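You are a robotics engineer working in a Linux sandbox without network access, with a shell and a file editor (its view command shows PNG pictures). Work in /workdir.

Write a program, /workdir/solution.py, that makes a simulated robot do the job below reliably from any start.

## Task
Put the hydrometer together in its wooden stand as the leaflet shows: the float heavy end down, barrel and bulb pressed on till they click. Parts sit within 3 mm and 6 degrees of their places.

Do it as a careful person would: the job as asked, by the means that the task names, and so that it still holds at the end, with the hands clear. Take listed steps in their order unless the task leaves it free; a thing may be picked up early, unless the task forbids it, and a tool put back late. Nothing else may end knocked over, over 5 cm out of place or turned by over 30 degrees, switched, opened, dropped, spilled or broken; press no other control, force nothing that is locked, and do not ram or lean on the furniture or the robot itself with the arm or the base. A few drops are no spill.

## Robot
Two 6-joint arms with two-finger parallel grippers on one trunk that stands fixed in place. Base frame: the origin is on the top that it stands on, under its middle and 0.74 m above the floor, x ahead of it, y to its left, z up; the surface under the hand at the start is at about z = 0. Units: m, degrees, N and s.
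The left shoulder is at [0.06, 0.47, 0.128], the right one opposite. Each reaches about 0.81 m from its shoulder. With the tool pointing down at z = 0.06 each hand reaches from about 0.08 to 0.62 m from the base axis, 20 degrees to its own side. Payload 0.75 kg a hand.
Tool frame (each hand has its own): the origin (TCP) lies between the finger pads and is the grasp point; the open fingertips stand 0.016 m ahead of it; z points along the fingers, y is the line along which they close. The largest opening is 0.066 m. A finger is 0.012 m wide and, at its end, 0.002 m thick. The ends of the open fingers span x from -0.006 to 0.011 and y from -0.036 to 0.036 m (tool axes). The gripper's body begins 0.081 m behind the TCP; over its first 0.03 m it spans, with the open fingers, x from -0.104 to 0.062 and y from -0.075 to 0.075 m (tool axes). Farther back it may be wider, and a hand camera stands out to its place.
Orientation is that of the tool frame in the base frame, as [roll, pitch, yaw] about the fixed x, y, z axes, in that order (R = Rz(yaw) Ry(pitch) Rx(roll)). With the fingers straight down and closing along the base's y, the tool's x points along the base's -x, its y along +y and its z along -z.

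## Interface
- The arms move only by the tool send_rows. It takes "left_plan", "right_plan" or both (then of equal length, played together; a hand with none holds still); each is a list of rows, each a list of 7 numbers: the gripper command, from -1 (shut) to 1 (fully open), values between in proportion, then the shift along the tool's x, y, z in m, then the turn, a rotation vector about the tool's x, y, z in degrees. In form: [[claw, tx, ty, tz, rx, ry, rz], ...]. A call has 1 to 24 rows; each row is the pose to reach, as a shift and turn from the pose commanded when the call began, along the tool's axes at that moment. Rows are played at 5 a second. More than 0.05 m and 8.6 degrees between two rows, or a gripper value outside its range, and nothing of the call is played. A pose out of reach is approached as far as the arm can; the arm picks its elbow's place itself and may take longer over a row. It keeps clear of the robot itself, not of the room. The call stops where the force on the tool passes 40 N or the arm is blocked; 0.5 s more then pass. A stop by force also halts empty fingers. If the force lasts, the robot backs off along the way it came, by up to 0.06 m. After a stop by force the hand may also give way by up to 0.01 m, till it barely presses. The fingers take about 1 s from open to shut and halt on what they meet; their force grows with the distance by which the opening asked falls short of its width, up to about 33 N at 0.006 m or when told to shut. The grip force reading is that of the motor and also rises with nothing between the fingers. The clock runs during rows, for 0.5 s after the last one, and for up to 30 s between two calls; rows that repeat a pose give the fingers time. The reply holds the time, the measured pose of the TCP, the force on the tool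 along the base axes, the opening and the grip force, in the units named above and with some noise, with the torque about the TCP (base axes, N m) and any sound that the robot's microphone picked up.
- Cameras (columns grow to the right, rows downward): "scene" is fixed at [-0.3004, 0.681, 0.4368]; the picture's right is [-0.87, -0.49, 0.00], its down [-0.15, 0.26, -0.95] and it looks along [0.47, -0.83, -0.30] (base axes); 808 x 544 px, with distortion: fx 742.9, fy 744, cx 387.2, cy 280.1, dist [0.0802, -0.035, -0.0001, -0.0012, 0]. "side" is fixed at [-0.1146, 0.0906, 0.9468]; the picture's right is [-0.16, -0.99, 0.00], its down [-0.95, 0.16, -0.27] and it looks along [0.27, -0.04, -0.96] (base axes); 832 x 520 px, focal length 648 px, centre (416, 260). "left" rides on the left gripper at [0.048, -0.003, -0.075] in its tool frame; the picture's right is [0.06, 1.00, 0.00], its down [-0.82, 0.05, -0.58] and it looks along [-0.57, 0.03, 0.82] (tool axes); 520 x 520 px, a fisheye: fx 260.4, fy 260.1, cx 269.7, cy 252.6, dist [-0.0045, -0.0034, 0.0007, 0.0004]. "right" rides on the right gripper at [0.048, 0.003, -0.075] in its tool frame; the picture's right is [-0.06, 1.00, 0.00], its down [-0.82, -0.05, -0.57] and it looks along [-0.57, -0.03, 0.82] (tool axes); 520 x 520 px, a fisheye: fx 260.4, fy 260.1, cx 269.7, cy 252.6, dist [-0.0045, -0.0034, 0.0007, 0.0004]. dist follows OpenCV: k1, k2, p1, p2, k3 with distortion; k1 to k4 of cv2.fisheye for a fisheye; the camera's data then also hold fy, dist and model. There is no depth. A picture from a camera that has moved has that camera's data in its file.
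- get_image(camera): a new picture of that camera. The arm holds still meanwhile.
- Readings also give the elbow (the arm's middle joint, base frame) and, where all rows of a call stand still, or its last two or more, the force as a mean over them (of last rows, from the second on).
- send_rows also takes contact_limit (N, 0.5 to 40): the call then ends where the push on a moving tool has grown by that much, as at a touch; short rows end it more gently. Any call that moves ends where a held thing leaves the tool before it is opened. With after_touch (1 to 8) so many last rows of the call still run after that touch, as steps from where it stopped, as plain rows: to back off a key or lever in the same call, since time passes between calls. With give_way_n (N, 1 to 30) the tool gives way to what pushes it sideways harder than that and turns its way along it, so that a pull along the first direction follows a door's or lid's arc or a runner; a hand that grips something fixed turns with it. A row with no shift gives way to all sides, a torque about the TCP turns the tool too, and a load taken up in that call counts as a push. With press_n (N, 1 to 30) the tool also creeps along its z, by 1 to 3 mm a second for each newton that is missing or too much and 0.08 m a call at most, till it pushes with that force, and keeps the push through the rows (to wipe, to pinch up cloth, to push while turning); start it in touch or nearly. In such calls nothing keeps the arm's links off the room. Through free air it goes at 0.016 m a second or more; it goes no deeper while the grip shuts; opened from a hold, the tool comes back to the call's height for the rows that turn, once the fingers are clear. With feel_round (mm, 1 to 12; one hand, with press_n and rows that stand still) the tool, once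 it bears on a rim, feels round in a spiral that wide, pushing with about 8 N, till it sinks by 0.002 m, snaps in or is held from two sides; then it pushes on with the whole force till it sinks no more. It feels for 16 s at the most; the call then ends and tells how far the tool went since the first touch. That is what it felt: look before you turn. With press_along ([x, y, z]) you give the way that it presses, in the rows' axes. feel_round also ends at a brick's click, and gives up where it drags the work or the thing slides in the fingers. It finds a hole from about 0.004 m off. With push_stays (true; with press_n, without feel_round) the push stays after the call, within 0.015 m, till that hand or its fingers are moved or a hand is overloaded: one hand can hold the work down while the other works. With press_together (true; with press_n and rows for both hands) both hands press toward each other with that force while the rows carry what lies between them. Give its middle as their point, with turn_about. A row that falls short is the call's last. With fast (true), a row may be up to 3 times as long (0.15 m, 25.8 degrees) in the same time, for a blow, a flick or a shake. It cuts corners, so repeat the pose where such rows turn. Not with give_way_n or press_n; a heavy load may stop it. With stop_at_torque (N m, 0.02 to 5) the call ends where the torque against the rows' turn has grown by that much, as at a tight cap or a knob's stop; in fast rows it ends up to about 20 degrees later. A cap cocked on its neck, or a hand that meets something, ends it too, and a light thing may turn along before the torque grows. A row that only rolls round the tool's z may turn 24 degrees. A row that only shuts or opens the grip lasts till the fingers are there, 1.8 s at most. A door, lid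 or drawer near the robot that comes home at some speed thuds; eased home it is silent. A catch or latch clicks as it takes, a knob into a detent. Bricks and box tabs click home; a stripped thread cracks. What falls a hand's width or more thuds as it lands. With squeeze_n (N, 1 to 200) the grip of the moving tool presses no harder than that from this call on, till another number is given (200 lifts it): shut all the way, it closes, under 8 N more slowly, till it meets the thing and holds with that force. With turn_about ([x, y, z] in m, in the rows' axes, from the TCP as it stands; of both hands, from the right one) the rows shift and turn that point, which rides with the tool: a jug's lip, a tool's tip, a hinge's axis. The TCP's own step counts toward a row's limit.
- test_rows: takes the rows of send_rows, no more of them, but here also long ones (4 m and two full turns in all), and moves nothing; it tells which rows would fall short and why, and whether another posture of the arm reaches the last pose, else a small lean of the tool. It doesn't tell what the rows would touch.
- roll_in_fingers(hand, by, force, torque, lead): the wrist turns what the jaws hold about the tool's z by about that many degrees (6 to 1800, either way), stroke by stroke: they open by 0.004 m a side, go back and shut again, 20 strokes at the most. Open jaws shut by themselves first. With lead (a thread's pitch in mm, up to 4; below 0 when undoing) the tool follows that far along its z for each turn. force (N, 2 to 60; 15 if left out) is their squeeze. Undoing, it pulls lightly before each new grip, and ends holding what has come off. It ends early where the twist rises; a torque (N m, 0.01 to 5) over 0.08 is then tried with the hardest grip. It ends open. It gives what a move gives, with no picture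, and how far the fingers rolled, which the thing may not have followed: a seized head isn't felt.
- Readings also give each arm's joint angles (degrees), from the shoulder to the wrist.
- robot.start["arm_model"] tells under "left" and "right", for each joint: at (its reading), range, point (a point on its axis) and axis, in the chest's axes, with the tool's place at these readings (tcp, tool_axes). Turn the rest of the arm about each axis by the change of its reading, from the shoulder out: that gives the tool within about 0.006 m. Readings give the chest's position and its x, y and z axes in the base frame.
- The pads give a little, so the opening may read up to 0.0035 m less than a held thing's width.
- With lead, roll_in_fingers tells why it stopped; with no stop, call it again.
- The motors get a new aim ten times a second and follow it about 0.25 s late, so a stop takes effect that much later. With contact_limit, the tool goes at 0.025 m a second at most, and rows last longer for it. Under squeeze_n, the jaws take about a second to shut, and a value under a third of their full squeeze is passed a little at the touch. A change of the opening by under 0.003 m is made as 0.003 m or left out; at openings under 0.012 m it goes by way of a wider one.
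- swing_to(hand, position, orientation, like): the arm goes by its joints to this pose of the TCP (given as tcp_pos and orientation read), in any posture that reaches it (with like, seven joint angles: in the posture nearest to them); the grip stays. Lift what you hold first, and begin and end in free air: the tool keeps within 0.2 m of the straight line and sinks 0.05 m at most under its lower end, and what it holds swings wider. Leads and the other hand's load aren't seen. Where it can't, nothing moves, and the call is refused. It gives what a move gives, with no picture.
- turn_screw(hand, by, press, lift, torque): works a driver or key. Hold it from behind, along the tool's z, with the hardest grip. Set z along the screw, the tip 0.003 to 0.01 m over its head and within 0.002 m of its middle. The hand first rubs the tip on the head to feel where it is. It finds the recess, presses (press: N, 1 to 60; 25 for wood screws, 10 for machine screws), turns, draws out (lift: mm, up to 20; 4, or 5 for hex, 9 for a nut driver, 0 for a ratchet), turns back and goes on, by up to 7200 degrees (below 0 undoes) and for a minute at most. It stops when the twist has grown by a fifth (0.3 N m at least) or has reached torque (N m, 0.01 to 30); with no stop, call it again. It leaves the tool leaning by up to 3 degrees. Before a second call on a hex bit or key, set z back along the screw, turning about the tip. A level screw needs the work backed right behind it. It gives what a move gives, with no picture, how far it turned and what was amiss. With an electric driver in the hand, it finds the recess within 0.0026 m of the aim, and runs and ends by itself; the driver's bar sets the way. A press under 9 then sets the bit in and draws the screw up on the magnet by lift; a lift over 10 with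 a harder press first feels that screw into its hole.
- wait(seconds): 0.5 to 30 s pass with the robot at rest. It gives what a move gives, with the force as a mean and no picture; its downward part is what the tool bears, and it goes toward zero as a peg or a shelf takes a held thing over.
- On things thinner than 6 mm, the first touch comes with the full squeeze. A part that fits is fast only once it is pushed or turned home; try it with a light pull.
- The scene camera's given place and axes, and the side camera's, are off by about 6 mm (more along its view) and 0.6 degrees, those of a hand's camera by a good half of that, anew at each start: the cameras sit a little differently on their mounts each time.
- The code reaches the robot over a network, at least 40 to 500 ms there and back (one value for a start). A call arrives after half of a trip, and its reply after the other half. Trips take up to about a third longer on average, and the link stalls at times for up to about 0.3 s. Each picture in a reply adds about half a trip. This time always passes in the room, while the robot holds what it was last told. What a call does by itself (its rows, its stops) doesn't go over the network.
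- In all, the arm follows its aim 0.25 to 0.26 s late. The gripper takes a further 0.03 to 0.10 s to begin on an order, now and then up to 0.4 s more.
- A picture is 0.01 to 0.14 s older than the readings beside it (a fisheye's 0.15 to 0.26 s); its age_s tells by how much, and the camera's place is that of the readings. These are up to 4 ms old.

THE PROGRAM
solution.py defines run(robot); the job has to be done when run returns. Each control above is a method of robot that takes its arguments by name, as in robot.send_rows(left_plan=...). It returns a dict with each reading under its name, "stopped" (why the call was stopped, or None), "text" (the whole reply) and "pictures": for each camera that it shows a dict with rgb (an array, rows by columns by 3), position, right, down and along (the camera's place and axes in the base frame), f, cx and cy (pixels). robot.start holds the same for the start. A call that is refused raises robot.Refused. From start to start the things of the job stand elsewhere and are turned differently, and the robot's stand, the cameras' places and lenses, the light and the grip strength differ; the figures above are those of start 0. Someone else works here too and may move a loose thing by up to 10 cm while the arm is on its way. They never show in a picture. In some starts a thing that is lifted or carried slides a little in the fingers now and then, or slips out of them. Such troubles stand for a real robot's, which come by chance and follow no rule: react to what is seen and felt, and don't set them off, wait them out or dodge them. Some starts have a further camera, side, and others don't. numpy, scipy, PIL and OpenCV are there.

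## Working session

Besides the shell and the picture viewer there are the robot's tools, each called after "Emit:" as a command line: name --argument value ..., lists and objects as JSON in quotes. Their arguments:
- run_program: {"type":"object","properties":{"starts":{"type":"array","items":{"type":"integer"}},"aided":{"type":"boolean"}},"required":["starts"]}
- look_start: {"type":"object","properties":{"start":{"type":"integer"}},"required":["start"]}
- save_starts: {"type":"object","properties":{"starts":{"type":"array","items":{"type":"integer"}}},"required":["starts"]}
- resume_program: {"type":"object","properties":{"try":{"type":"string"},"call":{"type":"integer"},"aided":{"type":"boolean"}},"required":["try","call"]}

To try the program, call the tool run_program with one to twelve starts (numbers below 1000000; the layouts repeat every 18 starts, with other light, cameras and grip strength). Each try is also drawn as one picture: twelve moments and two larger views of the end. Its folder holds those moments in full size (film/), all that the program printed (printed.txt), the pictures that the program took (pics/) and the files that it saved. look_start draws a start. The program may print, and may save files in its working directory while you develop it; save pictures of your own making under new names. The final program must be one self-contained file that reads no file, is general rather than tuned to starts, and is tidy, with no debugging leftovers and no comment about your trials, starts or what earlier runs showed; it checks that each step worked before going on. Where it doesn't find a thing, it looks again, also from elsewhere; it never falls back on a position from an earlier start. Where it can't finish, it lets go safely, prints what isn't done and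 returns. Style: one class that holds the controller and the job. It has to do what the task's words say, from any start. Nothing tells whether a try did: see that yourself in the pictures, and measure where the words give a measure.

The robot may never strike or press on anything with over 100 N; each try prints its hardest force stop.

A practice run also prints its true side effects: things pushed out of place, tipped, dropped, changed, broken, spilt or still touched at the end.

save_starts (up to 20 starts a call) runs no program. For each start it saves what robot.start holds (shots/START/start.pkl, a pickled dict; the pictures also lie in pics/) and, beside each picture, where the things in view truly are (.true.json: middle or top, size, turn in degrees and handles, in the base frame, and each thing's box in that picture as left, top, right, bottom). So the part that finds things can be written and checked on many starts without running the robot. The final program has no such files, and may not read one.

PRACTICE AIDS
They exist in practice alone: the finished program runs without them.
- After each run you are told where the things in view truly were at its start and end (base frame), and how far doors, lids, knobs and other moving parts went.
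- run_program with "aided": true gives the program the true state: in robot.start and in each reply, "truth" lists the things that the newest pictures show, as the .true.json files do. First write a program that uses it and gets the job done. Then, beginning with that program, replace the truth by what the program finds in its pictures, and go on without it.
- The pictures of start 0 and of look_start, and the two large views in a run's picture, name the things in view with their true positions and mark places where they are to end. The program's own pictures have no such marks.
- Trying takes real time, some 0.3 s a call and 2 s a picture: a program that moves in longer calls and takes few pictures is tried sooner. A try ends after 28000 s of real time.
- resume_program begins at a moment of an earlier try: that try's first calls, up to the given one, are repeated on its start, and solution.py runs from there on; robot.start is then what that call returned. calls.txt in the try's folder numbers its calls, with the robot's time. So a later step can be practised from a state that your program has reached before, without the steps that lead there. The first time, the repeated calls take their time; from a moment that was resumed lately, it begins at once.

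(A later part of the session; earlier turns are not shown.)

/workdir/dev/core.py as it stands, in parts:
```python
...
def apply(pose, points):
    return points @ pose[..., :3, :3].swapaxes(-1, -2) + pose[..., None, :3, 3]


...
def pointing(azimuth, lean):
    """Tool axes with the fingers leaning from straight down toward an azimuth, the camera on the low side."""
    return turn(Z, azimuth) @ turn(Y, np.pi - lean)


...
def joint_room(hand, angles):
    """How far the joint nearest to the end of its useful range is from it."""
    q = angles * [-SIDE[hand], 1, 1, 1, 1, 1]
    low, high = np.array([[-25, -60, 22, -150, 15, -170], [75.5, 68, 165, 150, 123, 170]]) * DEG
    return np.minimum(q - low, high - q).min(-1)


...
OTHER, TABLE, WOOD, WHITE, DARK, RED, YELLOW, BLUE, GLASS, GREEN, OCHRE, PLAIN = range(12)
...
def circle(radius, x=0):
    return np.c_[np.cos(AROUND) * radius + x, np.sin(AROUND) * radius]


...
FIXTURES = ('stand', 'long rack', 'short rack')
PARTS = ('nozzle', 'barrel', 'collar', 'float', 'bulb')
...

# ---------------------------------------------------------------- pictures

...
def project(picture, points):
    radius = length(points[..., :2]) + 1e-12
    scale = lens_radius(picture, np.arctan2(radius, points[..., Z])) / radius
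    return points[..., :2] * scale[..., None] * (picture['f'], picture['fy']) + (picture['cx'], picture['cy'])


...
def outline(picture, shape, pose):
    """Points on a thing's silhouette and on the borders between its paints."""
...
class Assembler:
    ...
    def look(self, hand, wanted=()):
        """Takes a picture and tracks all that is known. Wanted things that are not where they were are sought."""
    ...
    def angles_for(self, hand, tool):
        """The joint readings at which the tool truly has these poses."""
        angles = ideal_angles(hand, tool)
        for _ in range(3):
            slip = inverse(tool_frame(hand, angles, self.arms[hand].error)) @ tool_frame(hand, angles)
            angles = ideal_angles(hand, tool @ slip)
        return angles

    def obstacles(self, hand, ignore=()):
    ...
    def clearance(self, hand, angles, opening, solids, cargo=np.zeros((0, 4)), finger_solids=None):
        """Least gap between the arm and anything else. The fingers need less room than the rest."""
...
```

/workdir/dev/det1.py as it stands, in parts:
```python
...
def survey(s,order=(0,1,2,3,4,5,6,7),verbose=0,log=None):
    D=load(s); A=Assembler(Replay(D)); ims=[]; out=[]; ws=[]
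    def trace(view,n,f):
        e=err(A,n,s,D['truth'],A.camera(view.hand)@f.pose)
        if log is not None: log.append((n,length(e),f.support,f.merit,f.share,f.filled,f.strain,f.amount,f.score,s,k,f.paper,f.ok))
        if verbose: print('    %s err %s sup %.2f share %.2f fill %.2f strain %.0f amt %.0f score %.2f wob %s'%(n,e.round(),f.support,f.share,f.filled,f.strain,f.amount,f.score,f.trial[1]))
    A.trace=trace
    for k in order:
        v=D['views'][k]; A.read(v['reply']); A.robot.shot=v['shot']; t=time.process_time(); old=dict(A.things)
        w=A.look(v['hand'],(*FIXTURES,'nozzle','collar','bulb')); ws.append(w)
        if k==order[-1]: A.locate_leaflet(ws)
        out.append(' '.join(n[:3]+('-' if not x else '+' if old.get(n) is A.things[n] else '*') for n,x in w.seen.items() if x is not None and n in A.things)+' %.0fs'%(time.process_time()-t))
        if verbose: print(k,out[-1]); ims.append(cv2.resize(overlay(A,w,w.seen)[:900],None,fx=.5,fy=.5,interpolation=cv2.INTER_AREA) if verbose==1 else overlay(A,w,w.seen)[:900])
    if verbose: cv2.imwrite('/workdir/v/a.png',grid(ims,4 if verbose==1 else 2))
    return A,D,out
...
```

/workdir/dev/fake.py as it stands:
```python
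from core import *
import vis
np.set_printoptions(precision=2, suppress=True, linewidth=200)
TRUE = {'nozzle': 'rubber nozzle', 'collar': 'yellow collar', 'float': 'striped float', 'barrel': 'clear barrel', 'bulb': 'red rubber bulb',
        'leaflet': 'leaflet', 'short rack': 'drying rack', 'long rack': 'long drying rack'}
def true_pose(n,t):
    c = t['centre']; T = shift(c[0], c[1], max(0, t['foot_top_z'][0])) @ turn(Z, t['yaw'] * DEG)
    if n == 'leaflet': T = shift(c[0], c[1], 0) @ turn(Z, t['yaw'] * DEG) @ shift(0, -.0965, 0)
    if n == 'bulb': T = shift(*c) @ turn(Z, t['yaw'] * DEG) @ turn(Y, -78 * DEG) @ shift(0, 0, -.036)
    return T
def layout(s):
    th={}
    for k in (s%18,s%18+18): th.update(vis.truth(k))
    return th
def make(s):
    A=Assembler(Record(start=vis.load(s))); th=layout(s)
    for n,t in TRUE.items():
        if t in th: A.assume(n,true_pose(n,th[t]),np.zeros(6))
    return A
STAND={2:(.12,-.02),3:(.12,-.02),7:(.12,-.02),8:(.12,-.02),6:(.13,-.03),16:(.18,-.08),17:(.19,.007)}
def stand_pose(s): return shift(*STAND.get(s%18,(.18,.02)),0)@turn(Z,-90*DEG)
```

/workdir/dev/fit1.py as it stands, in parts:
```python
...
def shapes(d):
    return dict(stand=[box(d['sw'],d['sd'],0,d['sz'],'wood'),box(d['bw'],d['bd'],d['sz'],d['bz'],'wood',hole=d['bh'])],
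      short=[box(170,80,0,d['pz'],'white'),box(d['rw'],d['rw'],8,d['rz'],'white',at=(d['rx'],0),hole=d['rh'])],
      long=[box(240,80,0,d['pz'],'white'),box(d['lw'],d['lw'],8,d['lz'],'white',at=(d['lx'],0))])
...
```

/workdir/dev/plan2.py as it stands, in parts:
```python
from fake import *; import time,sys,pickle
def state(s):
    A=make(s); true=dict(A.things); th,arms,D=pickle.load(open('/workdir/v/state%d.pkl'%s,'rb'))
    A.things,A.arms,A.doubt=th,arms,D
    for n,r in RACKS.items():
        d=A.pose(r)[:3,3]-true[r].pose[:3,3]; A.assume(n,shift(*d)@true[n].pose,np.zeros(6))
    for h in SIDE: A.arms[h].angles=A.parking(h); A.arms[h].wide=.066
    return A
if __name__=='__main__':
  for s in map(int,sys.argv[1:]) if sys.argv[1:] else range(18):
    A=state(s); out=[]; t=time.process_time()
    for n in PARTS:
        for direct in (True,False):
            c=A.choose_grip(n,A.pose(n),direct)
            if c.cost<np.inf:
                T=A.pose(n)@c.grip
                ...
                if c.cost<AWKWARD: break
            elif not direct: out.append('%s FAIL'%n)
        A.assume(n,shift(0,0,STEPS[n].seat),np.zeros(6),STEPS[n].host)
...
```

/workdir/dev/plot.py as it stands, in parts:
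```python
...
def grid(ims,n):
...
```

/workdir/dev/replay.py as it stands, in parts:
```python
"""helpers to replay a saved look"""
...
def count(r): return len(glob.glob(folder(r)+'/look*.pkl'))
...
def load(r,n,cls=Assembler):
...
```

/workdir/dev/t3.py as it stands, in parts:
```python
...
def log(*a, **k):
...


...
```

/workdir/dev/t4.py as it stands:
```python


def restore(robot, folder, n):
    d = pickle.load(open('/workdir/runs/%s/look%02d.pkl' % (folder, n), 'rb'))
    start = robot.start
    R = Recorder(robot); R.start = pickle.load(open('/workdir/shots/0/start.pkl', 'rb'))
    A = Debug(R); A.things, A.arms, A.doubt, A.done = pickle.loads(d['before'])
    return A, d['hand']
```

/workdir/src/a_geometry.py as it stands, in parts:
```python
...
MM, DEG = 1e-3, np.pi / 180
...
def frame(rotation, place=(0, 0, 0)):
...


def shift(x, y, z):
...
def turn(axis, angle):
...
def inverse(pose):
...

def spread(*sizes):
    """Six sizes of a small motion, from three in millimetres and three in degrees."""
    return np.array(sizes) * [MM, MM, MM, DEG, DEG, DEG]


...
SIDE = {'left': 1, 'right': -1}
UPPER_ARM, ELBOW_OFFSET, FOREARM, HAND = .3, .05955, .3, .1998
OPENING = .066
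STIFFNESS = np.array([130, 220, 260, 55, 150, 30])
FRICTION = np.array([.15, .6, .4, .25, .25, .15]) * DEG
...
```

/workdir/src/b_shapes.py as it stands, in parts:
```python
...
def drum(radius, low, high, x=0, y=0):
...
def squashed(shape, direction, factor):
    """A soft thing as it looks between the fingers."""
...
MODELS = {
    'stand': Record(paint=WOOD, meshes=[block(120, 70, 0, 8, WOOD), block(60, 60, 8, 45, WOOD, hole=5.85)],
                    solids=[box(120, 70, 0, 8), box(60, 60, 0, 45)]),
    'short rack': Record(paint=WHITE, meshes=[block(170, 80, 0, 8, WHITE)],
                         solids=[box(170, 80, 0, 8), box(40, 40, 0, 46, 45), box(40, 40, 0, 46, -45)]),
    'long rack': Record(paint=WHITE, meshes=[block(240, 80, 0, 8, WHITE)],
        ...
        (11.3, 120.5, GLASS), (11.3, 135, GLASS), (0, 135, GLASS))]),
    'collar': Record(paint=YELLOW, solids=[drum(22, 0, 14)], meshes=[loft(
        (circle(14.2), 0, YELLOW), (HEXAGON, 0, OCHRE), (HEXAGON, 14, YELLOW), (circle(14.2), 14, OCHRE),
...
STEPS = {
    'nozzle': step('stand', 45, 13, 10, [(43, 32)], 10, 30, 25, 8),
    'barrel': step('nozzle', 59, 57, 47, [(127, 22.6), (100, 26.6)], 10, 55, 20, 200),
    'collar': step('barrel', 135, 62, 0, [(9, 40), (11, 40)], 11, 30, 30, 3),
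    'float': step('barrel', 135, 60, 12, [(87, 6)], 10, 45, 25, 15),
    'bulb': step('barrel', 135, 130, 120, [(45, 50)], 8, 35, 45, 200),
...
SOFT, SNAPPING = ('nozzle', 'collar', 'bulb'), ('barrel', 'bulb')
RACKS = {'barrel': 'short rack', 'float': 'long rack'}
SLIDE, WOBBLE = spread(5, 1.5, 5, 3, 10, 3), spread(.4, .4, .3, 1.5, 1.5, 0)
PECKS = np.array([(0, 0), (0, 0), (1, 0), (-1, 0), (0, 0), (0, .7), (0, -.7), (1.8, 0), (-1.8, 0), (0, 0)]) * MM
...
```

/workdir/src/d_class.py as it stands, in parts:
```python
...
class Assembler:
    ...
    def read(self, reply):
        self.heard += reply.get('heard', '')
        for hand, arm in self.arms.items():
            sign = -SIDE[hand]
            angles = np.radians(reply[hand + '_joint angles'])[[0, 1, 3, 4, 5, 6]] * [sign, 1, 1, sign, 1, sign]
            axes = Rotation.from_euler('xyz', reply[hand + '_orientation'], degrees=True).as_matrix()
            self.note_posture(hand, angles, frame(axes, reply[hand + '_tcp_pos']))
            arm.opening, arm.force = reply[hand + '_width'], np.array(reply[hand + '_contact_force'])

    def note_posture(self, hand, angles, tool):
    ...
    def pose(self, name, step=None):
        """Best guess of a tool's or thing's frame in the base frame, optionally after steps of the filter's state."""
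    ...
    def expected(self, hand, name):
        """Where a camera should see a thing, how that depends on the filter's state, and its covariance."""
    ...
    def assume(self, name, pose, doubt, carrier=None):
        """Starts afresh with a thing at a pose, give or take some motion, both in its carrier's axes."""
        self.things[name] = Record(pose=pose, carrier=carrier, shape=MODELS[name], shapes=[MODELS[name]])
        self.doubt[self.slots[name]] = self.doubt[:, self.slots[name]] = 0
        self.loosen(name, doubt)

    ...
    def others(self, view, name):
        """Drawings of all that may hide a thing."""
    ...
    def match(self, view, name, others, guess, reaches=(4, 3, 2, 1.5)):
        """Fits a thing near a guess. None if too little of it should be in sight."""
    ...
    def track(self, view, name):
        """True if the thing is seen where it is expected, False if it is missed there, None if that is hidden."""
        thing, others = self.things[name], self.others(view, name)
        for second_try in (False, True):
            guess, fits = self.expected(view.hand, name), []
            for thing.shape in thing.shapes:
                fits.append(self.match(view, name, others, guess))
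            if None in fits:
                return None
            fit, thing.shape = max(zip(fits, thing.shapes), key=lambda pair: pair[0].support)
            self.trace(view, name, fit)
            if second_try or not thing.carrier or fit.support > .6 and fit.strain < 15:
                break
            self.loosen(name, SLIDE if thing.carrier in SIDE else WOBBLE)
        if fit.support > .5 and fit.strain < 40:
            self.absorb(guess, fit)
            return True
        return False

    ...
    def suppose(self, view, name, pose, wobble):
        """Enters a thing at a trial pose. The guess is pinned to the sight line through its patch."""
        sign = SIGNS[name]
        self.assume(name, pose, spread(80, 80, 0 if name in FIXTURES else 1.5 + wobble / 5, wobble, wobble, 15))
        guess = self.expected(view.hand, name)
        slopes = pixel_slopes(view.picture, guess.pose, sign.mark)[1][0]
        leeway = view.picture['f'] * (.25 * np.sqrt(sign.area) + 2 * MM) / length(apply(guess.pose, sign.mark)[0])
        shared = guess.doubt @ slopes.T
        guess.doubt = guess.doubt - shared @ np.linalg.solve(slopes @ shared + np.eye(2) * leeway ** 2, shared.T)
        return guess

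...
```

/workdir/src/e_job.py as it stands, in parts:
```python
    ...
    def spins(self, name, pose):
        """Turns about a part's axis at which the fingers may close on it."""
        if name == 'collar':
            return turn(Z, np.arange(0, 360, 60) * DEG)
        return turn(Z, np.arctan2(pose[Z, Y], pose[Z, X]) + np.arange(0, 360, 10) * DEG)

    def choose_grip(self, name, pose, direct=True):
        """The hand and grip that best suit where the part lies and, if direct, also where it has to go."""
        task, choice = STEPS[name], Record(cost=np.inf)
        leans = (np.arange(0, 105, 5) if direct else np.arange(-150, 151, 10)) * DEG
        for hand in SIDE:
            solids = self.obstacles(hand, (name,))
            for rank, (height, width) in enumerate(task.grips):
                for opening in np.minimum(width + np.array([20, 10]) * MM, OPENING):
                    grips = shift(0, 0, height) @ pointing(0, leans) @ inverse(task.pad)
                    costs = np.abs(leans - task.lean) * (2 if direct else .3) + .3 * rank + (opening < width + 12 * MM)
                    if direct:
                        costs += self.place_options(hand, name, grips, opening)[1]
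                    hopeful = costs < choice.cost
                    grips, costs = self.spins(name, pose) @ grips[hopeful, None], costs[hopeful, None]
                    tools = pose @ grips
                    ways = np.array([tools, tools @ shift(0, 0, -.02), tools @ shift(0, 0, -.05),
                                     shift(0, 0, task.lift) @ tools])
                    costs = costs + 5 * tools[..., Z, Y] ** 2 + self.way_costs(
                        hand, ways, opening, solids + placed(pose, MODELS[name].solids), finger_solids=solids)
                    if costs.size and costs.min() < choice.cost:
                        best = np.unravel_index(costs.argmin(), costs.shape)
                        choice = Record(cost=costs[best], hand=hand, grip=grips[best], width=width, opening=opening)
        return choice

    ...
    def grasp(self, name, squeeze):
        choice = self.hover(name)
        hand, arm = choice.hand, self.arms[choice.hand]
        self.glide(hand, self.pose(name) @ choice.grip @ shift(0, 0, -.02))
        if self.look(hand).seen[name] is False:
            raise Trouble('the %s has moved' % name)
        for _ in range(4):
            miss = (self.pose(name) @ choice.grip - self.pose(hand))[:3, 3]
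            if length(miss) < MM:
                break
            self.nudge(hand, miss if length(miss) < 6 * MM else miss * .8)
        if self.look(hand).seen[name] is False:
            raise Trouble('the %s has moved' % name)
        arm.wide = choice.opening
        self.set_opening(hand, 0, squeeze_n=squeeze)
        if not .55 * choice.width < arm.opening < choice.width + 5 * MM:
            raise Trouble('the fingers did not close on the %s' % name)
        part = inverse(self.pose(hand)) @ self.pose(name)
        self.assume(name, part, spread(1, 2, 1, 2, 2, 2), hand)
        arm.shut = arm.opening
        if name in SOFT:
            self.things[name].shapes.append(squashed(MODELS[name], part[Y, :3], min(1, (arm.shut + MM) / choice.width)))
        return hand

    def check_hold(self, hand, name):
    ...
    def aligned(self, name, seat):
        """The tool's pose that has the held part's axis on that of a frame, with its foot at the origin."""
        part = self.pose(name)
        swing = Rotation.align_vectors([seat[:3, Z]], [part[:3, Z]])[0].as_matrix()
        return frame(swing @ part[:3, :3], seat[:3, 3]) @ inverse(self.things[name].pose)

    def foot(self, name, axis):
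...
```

```bash
cd /workdir
python - <<'EOF'
import re
def sub(f,a,b,n=1):
    s=open(f).read(); assert s.count(a)>=1,(f,a); open(f,'w').write(s.replace(a,b) if n==0 else s.replace(a,b,n))
B,D,E='src/b_shapes.py','src/d_class.py','src/e_job.py'
sub(B,"[(127, 22.6), (100, 26.6)], 10,","[(129, 22.6), (100, 26.6)], 11,")
sub(B,"[(9, 40), (11, 40)]","[(9, 42), (11, 42)]")
sub(B,"solids=[drum(22, 0, 14)]","solids=[drum(21, 0, 14)]")
sub(B,"SLIDE, WOBBLE = spread(5, 1.5, 5, 3, 10, 3)","SLIDE, WOBBLE = spread(5, .5, 5, 1, 10, 1)")
sub(E,"""        if name == 'collar':
            return turn(Z, np.arange(0, 360, 60) * DEG)
""","")
sub(D,", shape=MODELS[name], shapes=[MODELS[name]])",", shape=MODELS[name])")
sub(D,"""            guess, fits = self.expected(view.hand, name), []
            for thing.shape in thing.shapes:
                fits.append(self.match(view, name, others, guess))
            if None in fits:
                return None
            fit, thing.shape = max(zip(fits, thing.shapes), key=lambda pair: pair[0].support)
""","""            guess = self.expected(view.hand, name)
            fit = self.match(view, name, others, guess)
            if fit is None:
                return None
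""")
sub(D,"""        thing, others = self.things[name], self.others(view, name)
""","""        thing, others = self.things[name], self.others(view, name)
        if name in SOFT and thing.carrier in SIDE:
            arm = self.arms[thing.carrier]
            width = arm.opening + PAD_GIVE * arm.squeeze
            thing.shape = squashed(MODELS[name], thing.pose[Y, :3], min(1, width / STEPS[name].grips[0, 1]))
""")
sub(D,"""            arm.opening, arm.force = reply[hand + '_width'], np.array(reply[hand + '_contact_force'])
""","""            arm.opening, arm.squeeze = reply[hand + '_width'], reply[hand + '_finger_force']
            arm.force = np.array(reply[hand + '_contact_force'])
""")
sub('src/a_geometry.py',"OPENING = .066\n","OPENING, PAD_GIVE = .066, .06 * MM\n")
sub(E,"""        part = inverse(self.pose(hand)) @ self.pose(name)
        self.assume(name, part, spread(1, 2, 1, 2, 2, 2), hand)
        arm.shut = arm.opening
        if name in SOFT:
            self.things[name].shapes.append(squashed(MODELS[name], part[Y, :3], min(1, (arm.shut + MM) / choice.width)))
        return hand
""","""        arm.shut, arm.grip_height = arm.opening, choice.height
        self.square_up(hand, name, spread(1.5, .5, 1.5, .7, 3, .7))
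        return hand

    def square_up(self, hand, name, doubt):
        \"\"\"The flat pads centre what they hold and lay its axis in their own plane.\"\"\"
        height = self.arms[hand].grip_height
        held = inverse(self.pose(hand)) @ self.pose(name) @ shift(0, 0, height)
        held = frame(swung(held, held[:3, Z] * (1, 0, 1)), held[:3, 3] * (1, 0, 1))
        self.assume(name, held @ shift(0, 0, -height), doubt, hand)
""")
sub(E,"grip=grips[best], width=width, opening=opening)","grip=grips[best], height=height, width=width,\n                                        opening=opening)")
sub(E,"""        part = self.pose(name)
        swing = Rotation.align_vectors([seat[:3, Z]], [part[:3, Z]])[0].as_matrix()
        return frame(swing @ part[:3, :3], seat[:3, 3]) @ inverse(self.things[name].pose)
""","""        return frame(swung(self.pose(name), seat[:3, Z]), seat[:3, 3]) @ inverse(self.things[name].pose)
""")
sub('src/a_geometry.py',"def spread(*sizes):",'''def swung(pose, direction):
    """A frame's axes after the least turn that lays its z axis along a direction."""
    return Rotation.align_vectors([direction], [pose[:3, Z]])[0].as_matrix() @ pose[:3, :3]


def spread(*sizes):''')
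EOF
python dev/build.py t3.py && cd dev && sed -i 's/A.things,A.arms,A.doubt=th,arms,D/A.things,A.arms,A.doubt=th,arms,D/' plan2.py && time python plan2.py
```

```text
0 noz l c0.9 l 35 az-169 o20 | bar l c0.7 l 20 az-176 o20 | col r c2.9 l 35 az 142 o20 | flo r c0.3 l 25 az 150 o20 | bul r c1.3 l 50 az  76 o16 1.6s
1 noz l c0.2 l 25 az-151 o20 | bar l c0.7 l 20 az 172 o20 | col r c7.3 l 10 az  93 o20 | IND col r c5.8 l 10 az  93 o20 | flo r c0.3 l 25 az 150 o20 | bul r c2.6 l 50 az 144 o16 1.8s
2 noz r c0.5 l 25 az 152 o20 | bar r c2.0 l 40 az-159 o20 | IND col l c5.6 l 30 az-111 o20 | flo l c0.9 l 35 az-148 o20 | bul l c2.4 l 65 az  13 o16 1.6s
3 noz r c0.6 l 30 az 146 o20 | bar r c1.6 l 25 az-179 o20 | col l c1.8 l 30 az  97 o20 | flo r c0.9 l 35 az 140 o20 | IND bul l c1.7 l120 az-156 o16 1.3s
4 noz r c0.9 l 30 az 127 o20 | bar l c0.9 l 20 az 163 o20 | col r c2.7 l 30 az-171 o20 | flo r c0.3 l 25 az 134 o20 | bulb FAIL 1.6s
5 noz l c0.4 l 25 az-163 o20 | bar l c1.8 l 40 az 150 o20 | col r c2.2 l 30 az 164 o20 | flo r c0.3 l 25 az 138 o20 | bul r c2.2 l 80 az  25 o16 1.5s
6 noz r c0.6 l 30 az 154 o20 | bar l c1.8 l 30 az 150 o20 | col r c3.4 l 40 az 162 o20 | flo r c0.6 l 30 az 155 o20 | IND bul r c1.9 l110 az-152 o16 1.4s
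7 noz r c0.8 l 35 az 154 o20 | bar r c2.3 l 40 az-162 o20 | col r c1.7 l 30 az-175 o20 | flo l c1.1 l 40 az-160 o20 | bul l c1.7 l 45 az 125 o16 1.6s
8 noz r c0.6 l 30 az 161 o20 | bar r c2.4 l 50 az-170 o20 | col r c3.1 l 30 az  88 o20 | flo l c1.0 l 35 az-150 o20 | bul l c7.8 l 65 az 177 o10 | IND bul l c6.6 l 70 az 167 o10 1.6s
9 noz l c1.0 l 35 az-166 o20 | bar l c0.7 l 20 az 155 o20 | col l c2.3 l 30 az-110 o20 | flo r c0.3 l 25 az 152 o20 | bul r c1.3 l 50 az-175 o16 2.2s
10 noz l c1.3 l 50 az-179 o20 | bar l c1.0 l 25 az 172 o20 | col r c2.4 l 30 az  99 o20 | flo r c0.3 l 25 az 150 o20 | IND bul r c2.6 l120 az 150 o16 2.0s
11 noz l c0.3 l 25 az-161 o20 | bar l c1.4 l 45 az-162 o20 | col l c2.4 l 30 az-114 o20 | flo r c0.3 l 25 az 150 o20 | bul r c7.2 l100 az 155 o16 | IND bul r c1.5 l120 az 126 o16 2.2s
12 noz l c0.7 l 35 az 158 o20 | bar l c0.7 l 20 az-166 o20 | col l c4.3 l 20 az 152 o20 | flo r c0.3 l 25 az 149 o20 | bul r c1.6 l 60 az   3 o16 2.1s
13 noz l c0.2 l 25 az-139 o20 | bar l c1.6 l 40 az 162 o20 | col r c1.8 l 25 az 179 o20 | flo r c0.3 l 25 az 140 o20 | bul r c2.0 l 55 az-147 o16 2.1s
14 noz l c0.6 l 30 az-166 o20 | bar l c0.6 l 20 az 175 o20 | col r c2.4 l 30 az 144 o20 | flo r c0.3 l 25 az 137 o20 | bul r c1.6 l 50 az 176 o16 2.0s
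15 noz r c2.7 l 35 az 170 o20 | bar l c1.0 l 25 az 179 o20 | col r c2.6 l 30 az-100 o20 | flo r c0.3 l 25 az 150 o20 | bul r c5.4 l 45 az 145 o16 2.2s
16 noz l c0.8 l 35 az-128 o20 | bar l c1.3 l 20 az-141 o20 | col r c1.8 l 30 az  33 o20 | flo r c0.2 l 25 az 124 o20 | IND bul r c2.9 l110 az-155 o16 2.3s
17 noz l c0.2 l 25 az-135 o20 | bar l c1.5 l 45 az 162 o20 | col r c3.4 l 50 az 165 o20 | flo r c0.3 l 25 az 143 o20 | bul r c6.2 l 35 az 115 o10 1.9s
real	0m35.734s
user	0m33.678s
sys	0m0.356s
```

```bash
cd /workdir/dev && python - <<'EOF'
from fake import *; from plot import grid
ims=[]
for s in (4,8,17,15,1,2):
    st=None
    for k in (s,s+18):
        try:
            p=vis.load(k)['pictures']['side']; im=p['rgb'][:,:,::-1].copy()
        except Exception as e: continue
        im=cv2.resize((255*(im/255.)**.7).astype(np.uint8)[60:500,130:700],None,fx=1.15,fy=1.15); cv2.putText(im,str(k),(5,25),0,.8,(0,255,255),2); ims.append(im); break
    t=layout(s); print(s,{k.split()[-1]:(np.round(np.array(v['centre'])*1000).astype(int).tolist(),v['yaw']) for k,v in t.items()})
cv2.imwrite('/workdir/v/a.png',grid(ims,3))
EOF
```

```text
4 {'nozzle': ([152, 68, 38], -90.0), 'collar': ([93, -289, 7], -43.0), 'float': ([232, -133, 56], -96.0), 'barrel': ([130, 236, 76], -107.0), 'bulb': ([45, -118, 23], 155.0), 'leaflet': ([485, 54, 133], -91.0), 'rack': ([117, 193, 25], -107.0)}
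8 {'nozzle': ([203, -13, 30], -77.0), 'collar': ([284, 174, 7], -35.0), 'float': ([140, 135, 56], 90.0), 'barrel': ([13, -252, 76], 70.0), 'bulb': ([28, 249, 23], -54.0), 'rack': ([28, -210, 25], 70.0)}
17 {'nozzle': ([225, 146, 30], 129.0), 'collar': ([-2, -168, 7], 160.0), 'float': ([178, -165, 56], -77.0), 'barrel': ([31, 274, 76], -58.0), 'bulb': ([104, 2, 23], 136.0), 'leaflet': ([455, 89, 133], -70.0), 'rack': ([55, 236, 25], -58.0)}
15 {'nozzle': ([61, -75, 30], -43.0), 'collar': ([254, -187, 7], -48.0), 'float': ([160, -135, 56], -90.0), 'barrel': ([184, 319, 76], -121.0), 'bulb': ([9, -220, 23], 126.0), 'leaflet': ([441, -73, 133], -101.0), 'rack': ([161, 280, 25], -121.0)}
1 {'nozzle': ([250, -71, 30], -109.0), 'collar': ([152, -44, 13], 2.0), 'float': ([160, -135, 56], -90.0), 'barrel': ([185, 289, 76], -88.0), 'bulb': ([43, -167, 23], -165.0), 'leaflet': ([468, -68, 133], -87.0), 'rack': ([187, 244, 25], -88.0)}
2 {'nozzle': ([217, 19, 30], 17.0), 'collar': ([115, 38, 15], -49.0), 'float': ([119, 158, 56], 122.0), 'barrel': ([37, -259, 76], 101.0), 'bulb': ([273, 152, 23], 13.0), 'rack': ([28, -215, 25], 101.0)}
```

View /workdir/v/a.png

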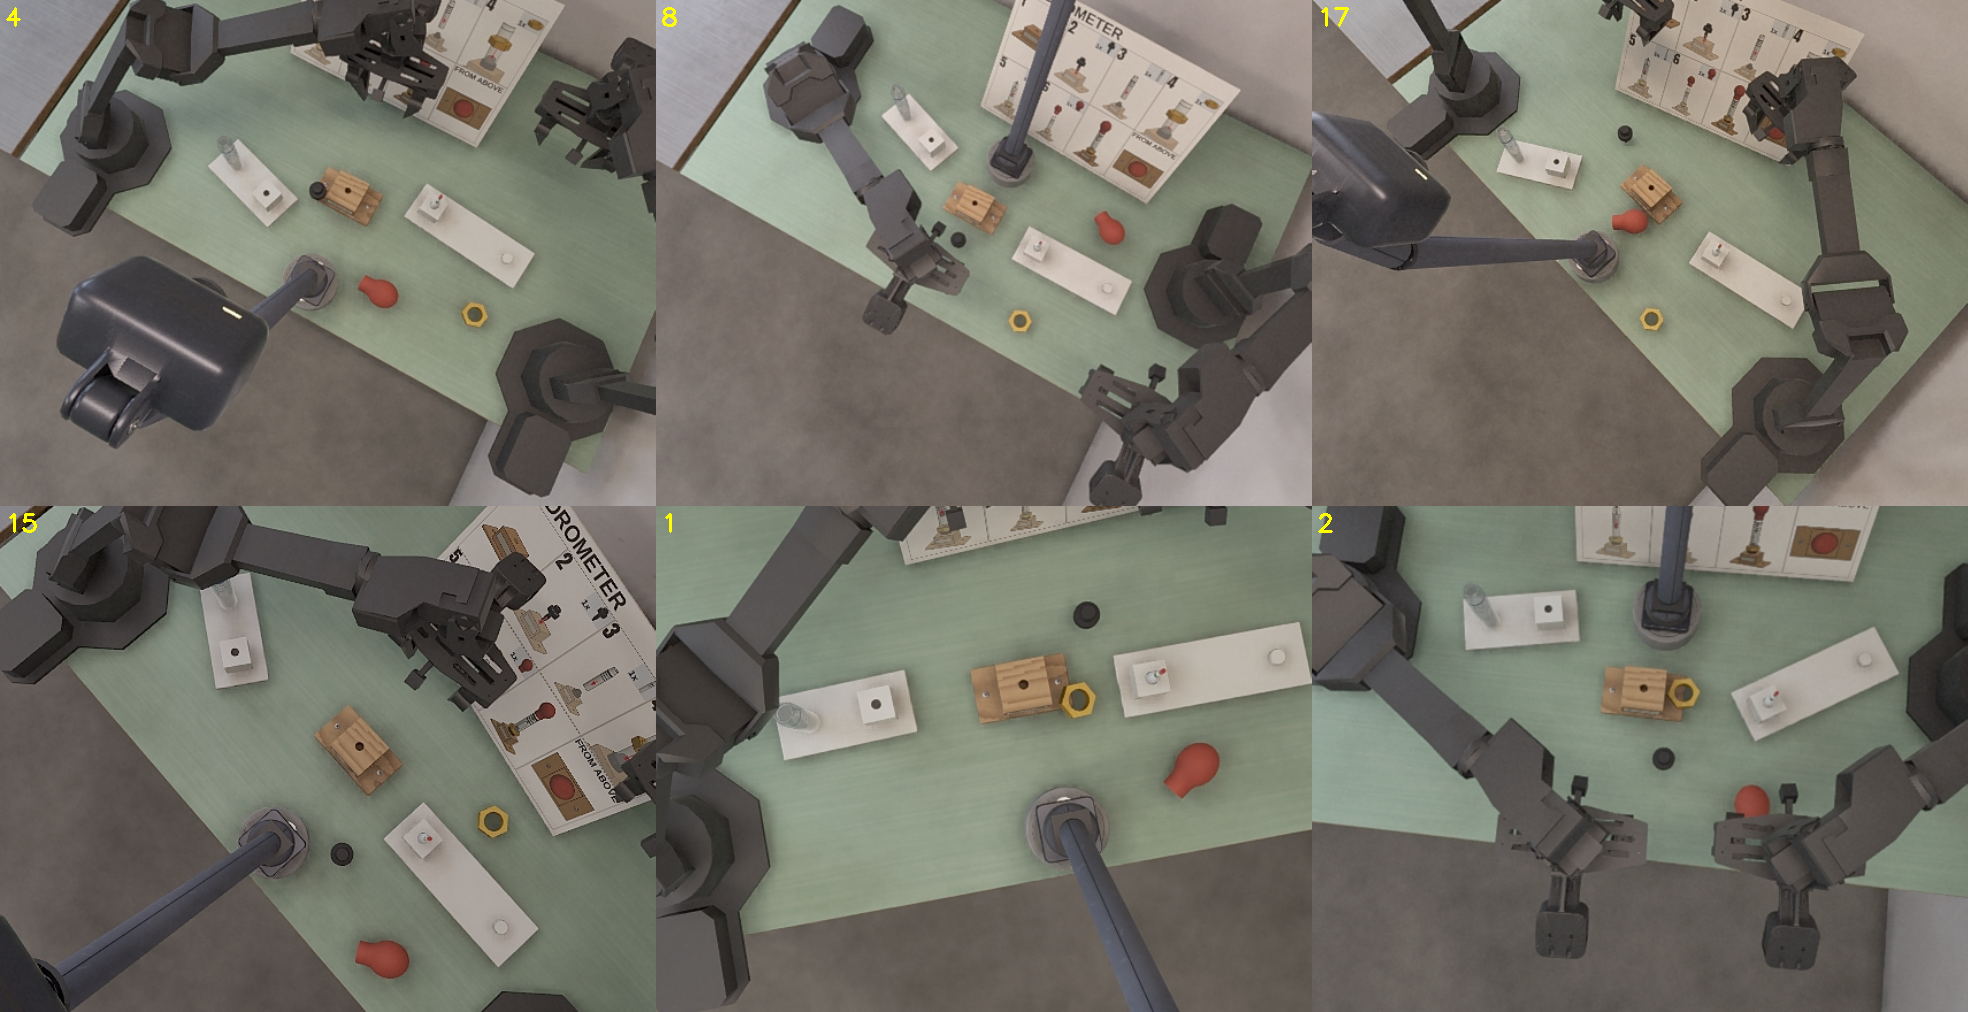

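```bash
cd /workdir/dev && cat > plan3.py <<'EOF'
from plan2 import *
s=int(sys.argv[1]); n=sys.argv[2]; A=state(s)
for m in PARTS[:PARTS.index(n)]: A.assume(m,shift(0,0,STEPS[m].seat),np.zeros(6),STEPS[m].host)
P=A.pose(n); print(P[:3,3]/MM,P[:3,Z]); task=STEPS[n]; h=sys.argv[3]
print({k:A.pose(k)[:3,3]/MM for k in FIXTURES})
solids=A.obstacles(h,(n,))
for lean in range(-150,151,10):
    row=[]
    for sp in (-40,-30,-20,-10,0,10,20,30,40):
        g=turn(Z,np.arctan2(P[Z,Y],P[Z,X])+np.pi+sp*DEG)@shift(0,0,task.grips[0,0])@pointing(0,lean*DEG)@inverse(task.pad)
        if lean<0: g=turn(Z,np.pi)@g
        T=P@g; q=A.angles_for(h,T); r=joint_room(h,q)
        row.append('%4.0f/%3.0f'%(np.degrees(r),A.clearance(h,q,.066,solids)/MM))
    print(lean,' '.join(row))
EOF
python plan3.py 4 bulb right
```

```text
[ 59.21 -91.33  15.4 ] [-0.06 -0.98  0.19]
{'stand': array([193.36,   9.91,   0.  ]), 'long rack': array([ 234.52, -227.61,    0.  ]), 'short rack': array([132.12, 183.27,   0.  ])}
-150   -8/-69   -9/-71  -11/-72  -12/-73  -14/-74  -16/-73  -18/-72  -20/-71  -21/-75
-140   -5/-47   -7/-46  -10/-46  -12/-45  -14/-45  -17/-48  -19/-61  -22/-72  -24/-81
-130   -3/-42   -6/-21   -8/-29  -11/-33  -15/-32  -18/-44  -21/-54  -23/-70  -26/-70
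-120   -1/-51   -4/-32   -7/-19  -11/-24  -15/-23  -18/-36  -22/-54  -25/-71  -28/-69
-110    1/-19   -3/-18   -6/ -3  -11/-11  -15/-21  -19/-39  -23/-52  -27/-59  -31/-67
-100    3/ -7   -1/ -3   -6/  2  -10/ -3  -15/-22  -20/-39  -25/-44  -29/-56  -33/-64
-90    4/ -7    0/ -3   -5/  2  -10/  8  -16/ -8  -21/-19  -26/-41  -31/-60  -35/-50
-80    6/ -6    1/ -2   -4/  3  -10/  8  -16/ 12  -22/-11  -27/-31  -32/-40  -37/-30
-70    7/ -7    2/ -3   -4/  2  -10/  7  -17/ 13  -23/  5  -29/-11  -34/-16  -39/ -7
-60    7/ -7    2/ -3   -4/  1  -11/  7  -17/ 13  -24/  7  -30/  1  -35/ -3  -40/ -7
-50    7/ -8    1/ -4   -5/  1  -11/  6  -18/ 12  -24/  6  -31/  1  -36/ -4  -41/ -8
-40    5/ -8   -0/ -4   -6/  1  -13/  6  -19/ 12  -25/  6  -31/  1  -36/ -4  -41/ -8
-30    1/-10   -3/ -4   -9/  1  -24/  7  -20/ 12  -25/  7  -31/  1  -35/ -4  -40/-10
-20   -8/-20  -15/-11  -23/  0  -27/  3  -21/  3  -25/  3  -29/  0  -33/-11  -37/-20
-10  -26/-30  -29/-22  -27/-13  -22/-14  -22/-15  -25/-14  -27/-13  -29/-22  -31/-30
0  -24/-72  -23/-82  -23/-89  -23/-94  -23/-95  -23/-94  -23/-89  -22/-82  -22/-72
10  -27/-50  -30/-58  -26/-63  -22/-67  -22/-68  -24/-67  -27/-63  -29/-58  -30/-50
20   -9/-28  -16/-33  -24/-36  -27/-39  -21/-39  -25/-39  -29/-36  -33/-33  -36/-28
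30    1/ -8   -4/ -7   -9/ -9  -25/-10  -20/-10  -25/-10  -31/ -9  -35/ -7  -39/ -8
40    4/ -7   -1/ -3   -7/  2  -13/  8  -19/ 13  -25/  8  -31/  2  -36/ -3  -41/ -7
50    6/ -7    1/ -3   -5/  2  -11/  7  -18/ 13  -25/  7  -31/  2  -36/ -3  -41/ -7
60    7/ -7    2/ -3   -4/  2  -11/  7  -17/ 13  -24/  7  -30/  2  -35/ -3  -40/ -7
70    7/ -6    2/ -2   -4/  2  -10/  8  -17/ 13  -23/  8  -29/  2  -34/ -2  -39/ -6
80    6/ -7    1/ -2   -4/  3  -10/  8  -16/ 14  -22/  8  -28/  3  -33/ -2  -37/ -7
90    5/ -7    0/ -3   -5/  2  -10/  7  -16/ 13  -21/  7  -26/  2  -31/ -3  -35/ -7
100    3/ -8   -1/ -4   -6/  1  -10/  7  -15/ 12  -20/ -0  -25/-20  -29/-18  -33/-15
110    1/-14   -2/-14   -6/  1  -11/  1  -15/ -1  -19/-18  -24/-50  -27/-51  -31/-30
120   -1/-47   -4/-32   -7/ -9  -11/-14  -15/-14  -19/-24  -22/-54  -26/-68  -29/-47
130   -3/-46   -5/-22   -8/-21  -11/-25  -15/-26  -18/-42  -21/-51  -24/-69  -26/-66
140   -5/-28   -7/-30   -9/-38  -12/-45  -14/-46  -17/-49  -20/-61  -22/-73  -24/-80
150   -8/-38   -9/-37  -10/-45  -12/-54  -14/-54  -16/-46  -18/-56  -20/-67  -22/-77
```

```bash
cd /workdir/dev && python - <<'EOF'
from replay import *; from plot import grid
ims=[]
for r,n in (('21:9',34),('21:9',36),('21:9',38),('21:0',101),('21:0',104),('21:0',106)):
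    A,d=load(r,n); v=A.look(d['hand']); P=A.expected(d['hand'],'float').pose
    c=project(v.picture,apply(P,np.array([[0,0,.05]])))[0].astype(int); S=5
    x0,y0=c[0]-60,max(0,c[1]-70)
    im=cv2.resize((255*(v.picture['rgb'][y0:y0+170,x0:x0+120,::-1]/255.)**.7).astype(np.uint8),None,fx=S,fy=S,interpolation=cv2.INTER_CUBIC)
    sh=Record(**vars(MODELS['float'])); m=sh.meshes[0]; sh.meshes=[Record(points=m.points,paints=np.where(m.paints==PLAIN,GLASS,m.paints))]
    e=outline(v.picture,sh,P)
    for u in e.pixels: cv2.circle(im,tuple(int(a*16) for a in (u+.5-(x0,y0))*S-.5),20,(255,0,255),-1,shift=4)
    ims.append(im)
cv2.imwrite('/workdir/v/a.png',grid(ims,3))
EOF
```

```text
(no output)
```

View /workdir/v/a.png

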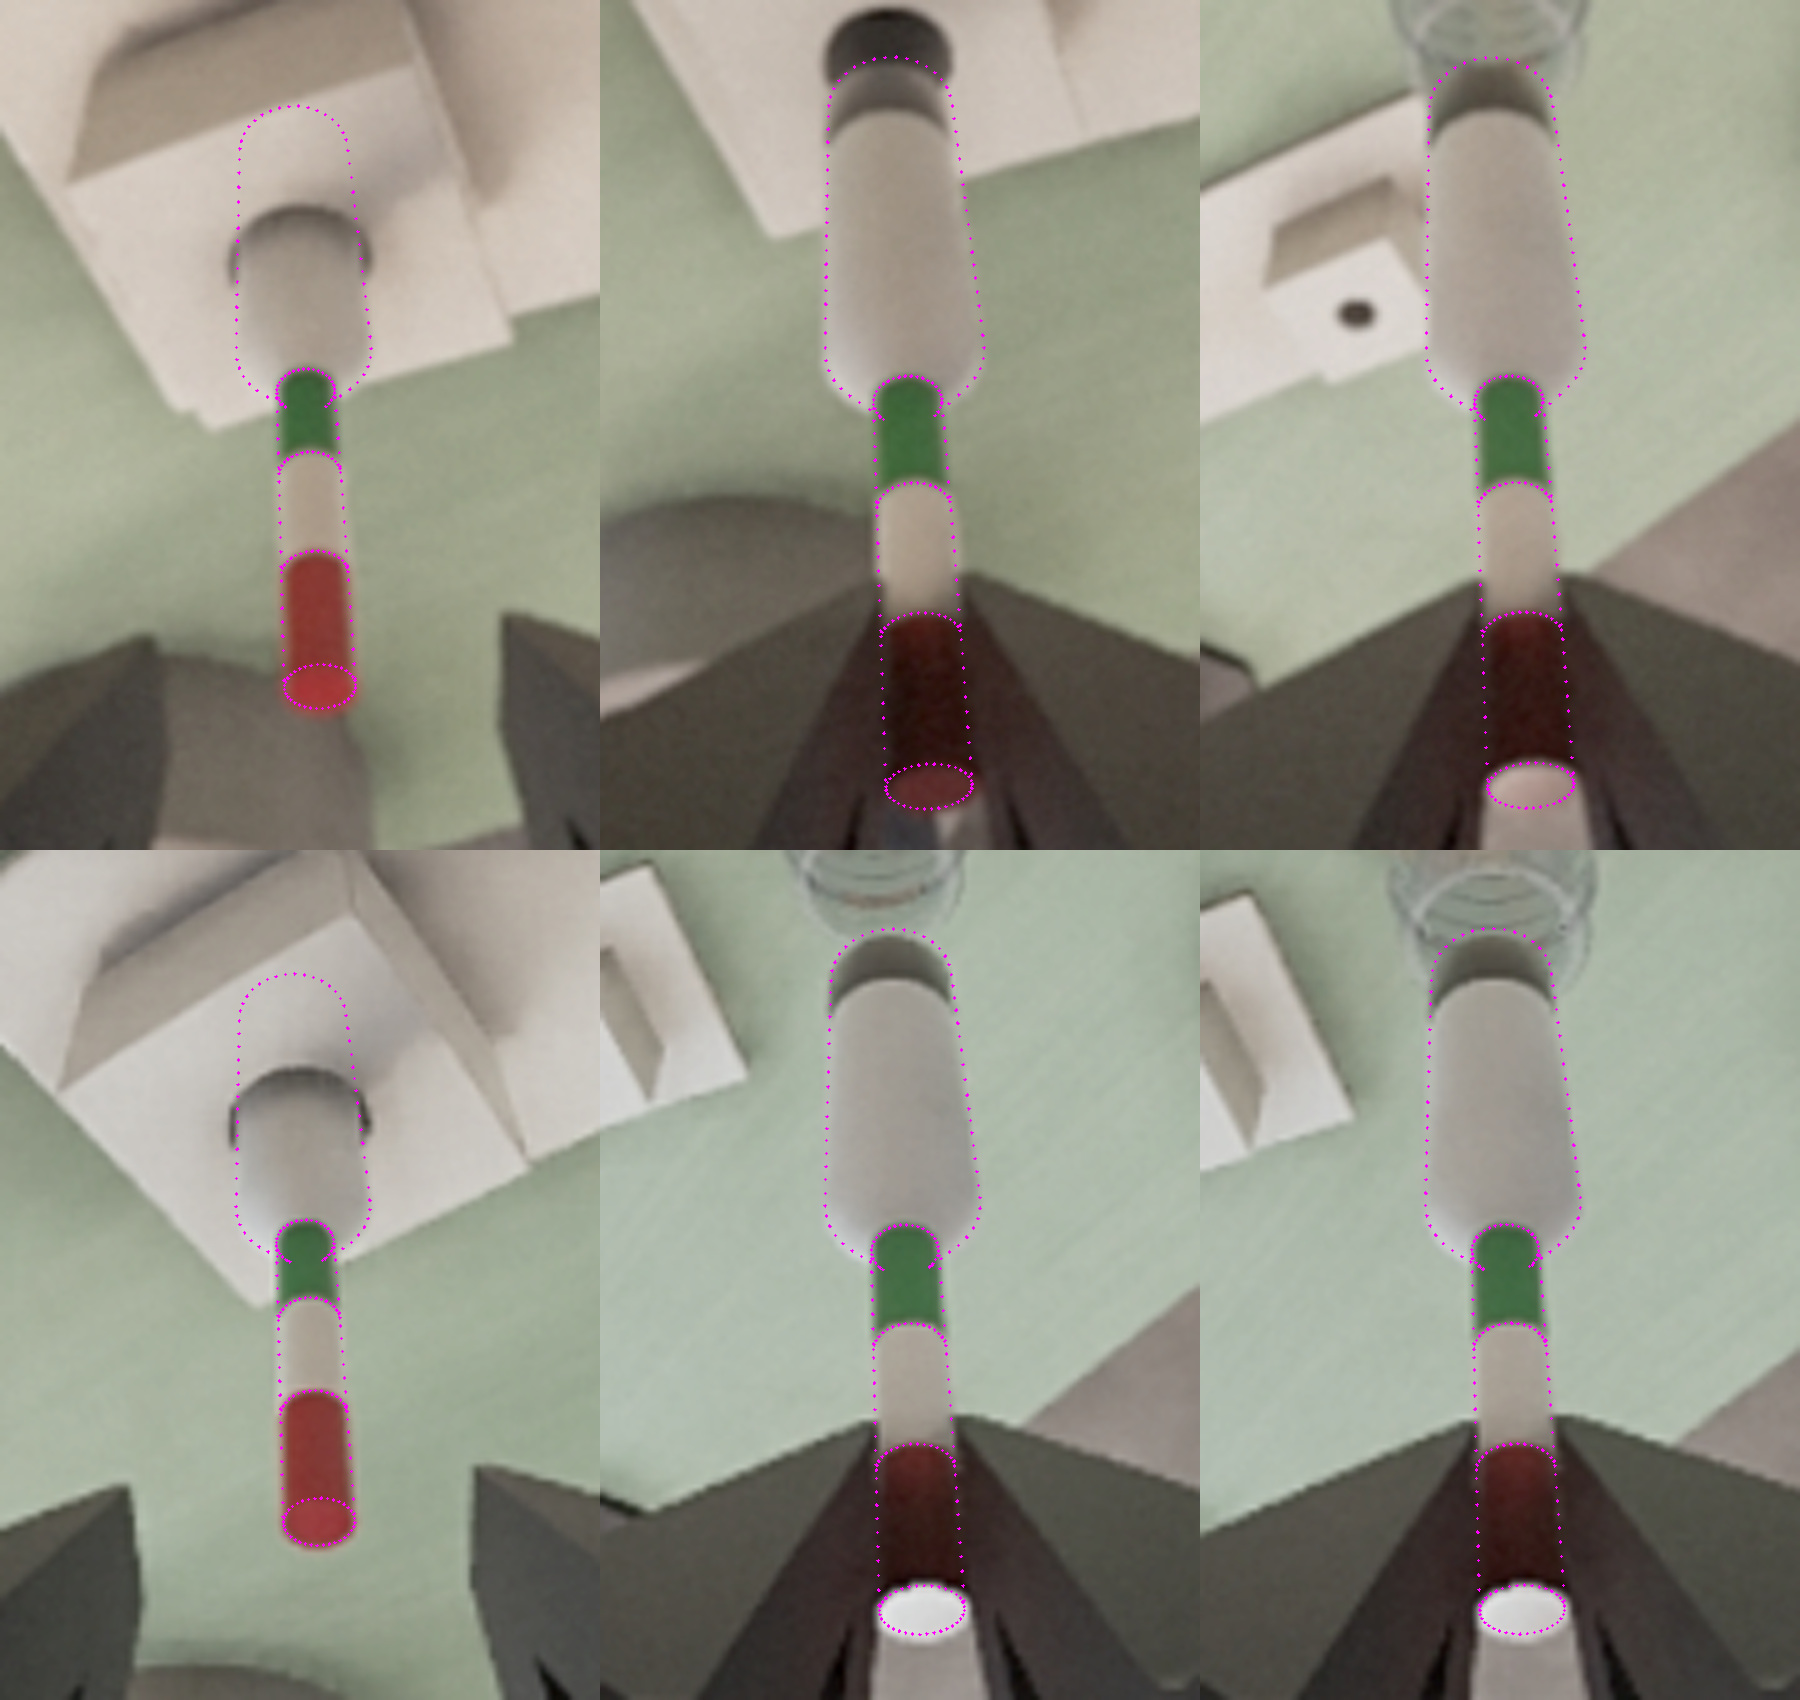

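```bash
cd /workdir/dev && python - <<'EOF'
from replay import *; from plot import grid
ims=[]
for r,ns in (('21:9',(24,29,32,37,40,41,42,47,48,49,62)),('21:0',(91,96,99,107,108,109,112,114,122))):
  for n in ns:
    A,d=load(r,n); v=A.look(d['hand']); out=[]
    present='float' in A.things and A.things['float'].carrier=='barrel'
    if A.held(d['hand'])=='float': continue
    A.assume('float',shift(0,0,.012),spread(2,2,.7,.5,.5,0),'barrel'); g=A.expected(d['hand'],'float'); im0=v.image
    for gain in (1,2,3):
        v.image=im0*gain; f=A.match(v,'float',A.others(v,'float'),g)
        out.append('%.2f/%.0f %s'%(f.support,f.amount,(inverse(g.pose)@f.pose)[:3,3]/MM) if f else None)
    print(r,n,present,out)
    if present and len(ims)<12:
        c=project(v.picture,apply(g.pose,np.array([[0,0,.075]])))[0].astype(int); S=5
        x0,y0=c[0]-32,max(0,c[1]-50)
        im=cv2.resize((255*(v.picture['rgb'][y0:y0+100,x0:x0+64,::-1]/255.)**.7).astype(np.uint8),None,fx=S,fy=S,interpolation=cv2.INTER_CUBIC)
        cv2.putText(im,str(n),(5,25),0,.8,(0,255,255),2); ims.append(im)
cv2.imwrite('/workdir/v/a.png',grid(ims,6))
EOF
```

```text
21:9 24 False ['0.21/23 [-0.8  0.8  0.1]', '0.31/24 [-0.5  1.3  0.1]', '0.38/24 [-0.5  1.6  0.1]']Traceback (most recent call last):
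  File "<stdin>", line 5, in <module>
  File "/workdir/dev/core.py", line 844, in look
    seen[name] = self.track(view, name) if name in self.things else False
                 ~~~~~~~~~~^^^^^^^^^^^^
  File "/workdir/dev/core.py", line 731, in track
    width = arm.opening + PAD_GIVE * arm.squeeze
                                     ^^^^^^^^^^^
AttributeError: 'types.SimpleNamespace' object has no attribute 'squeeze'
```

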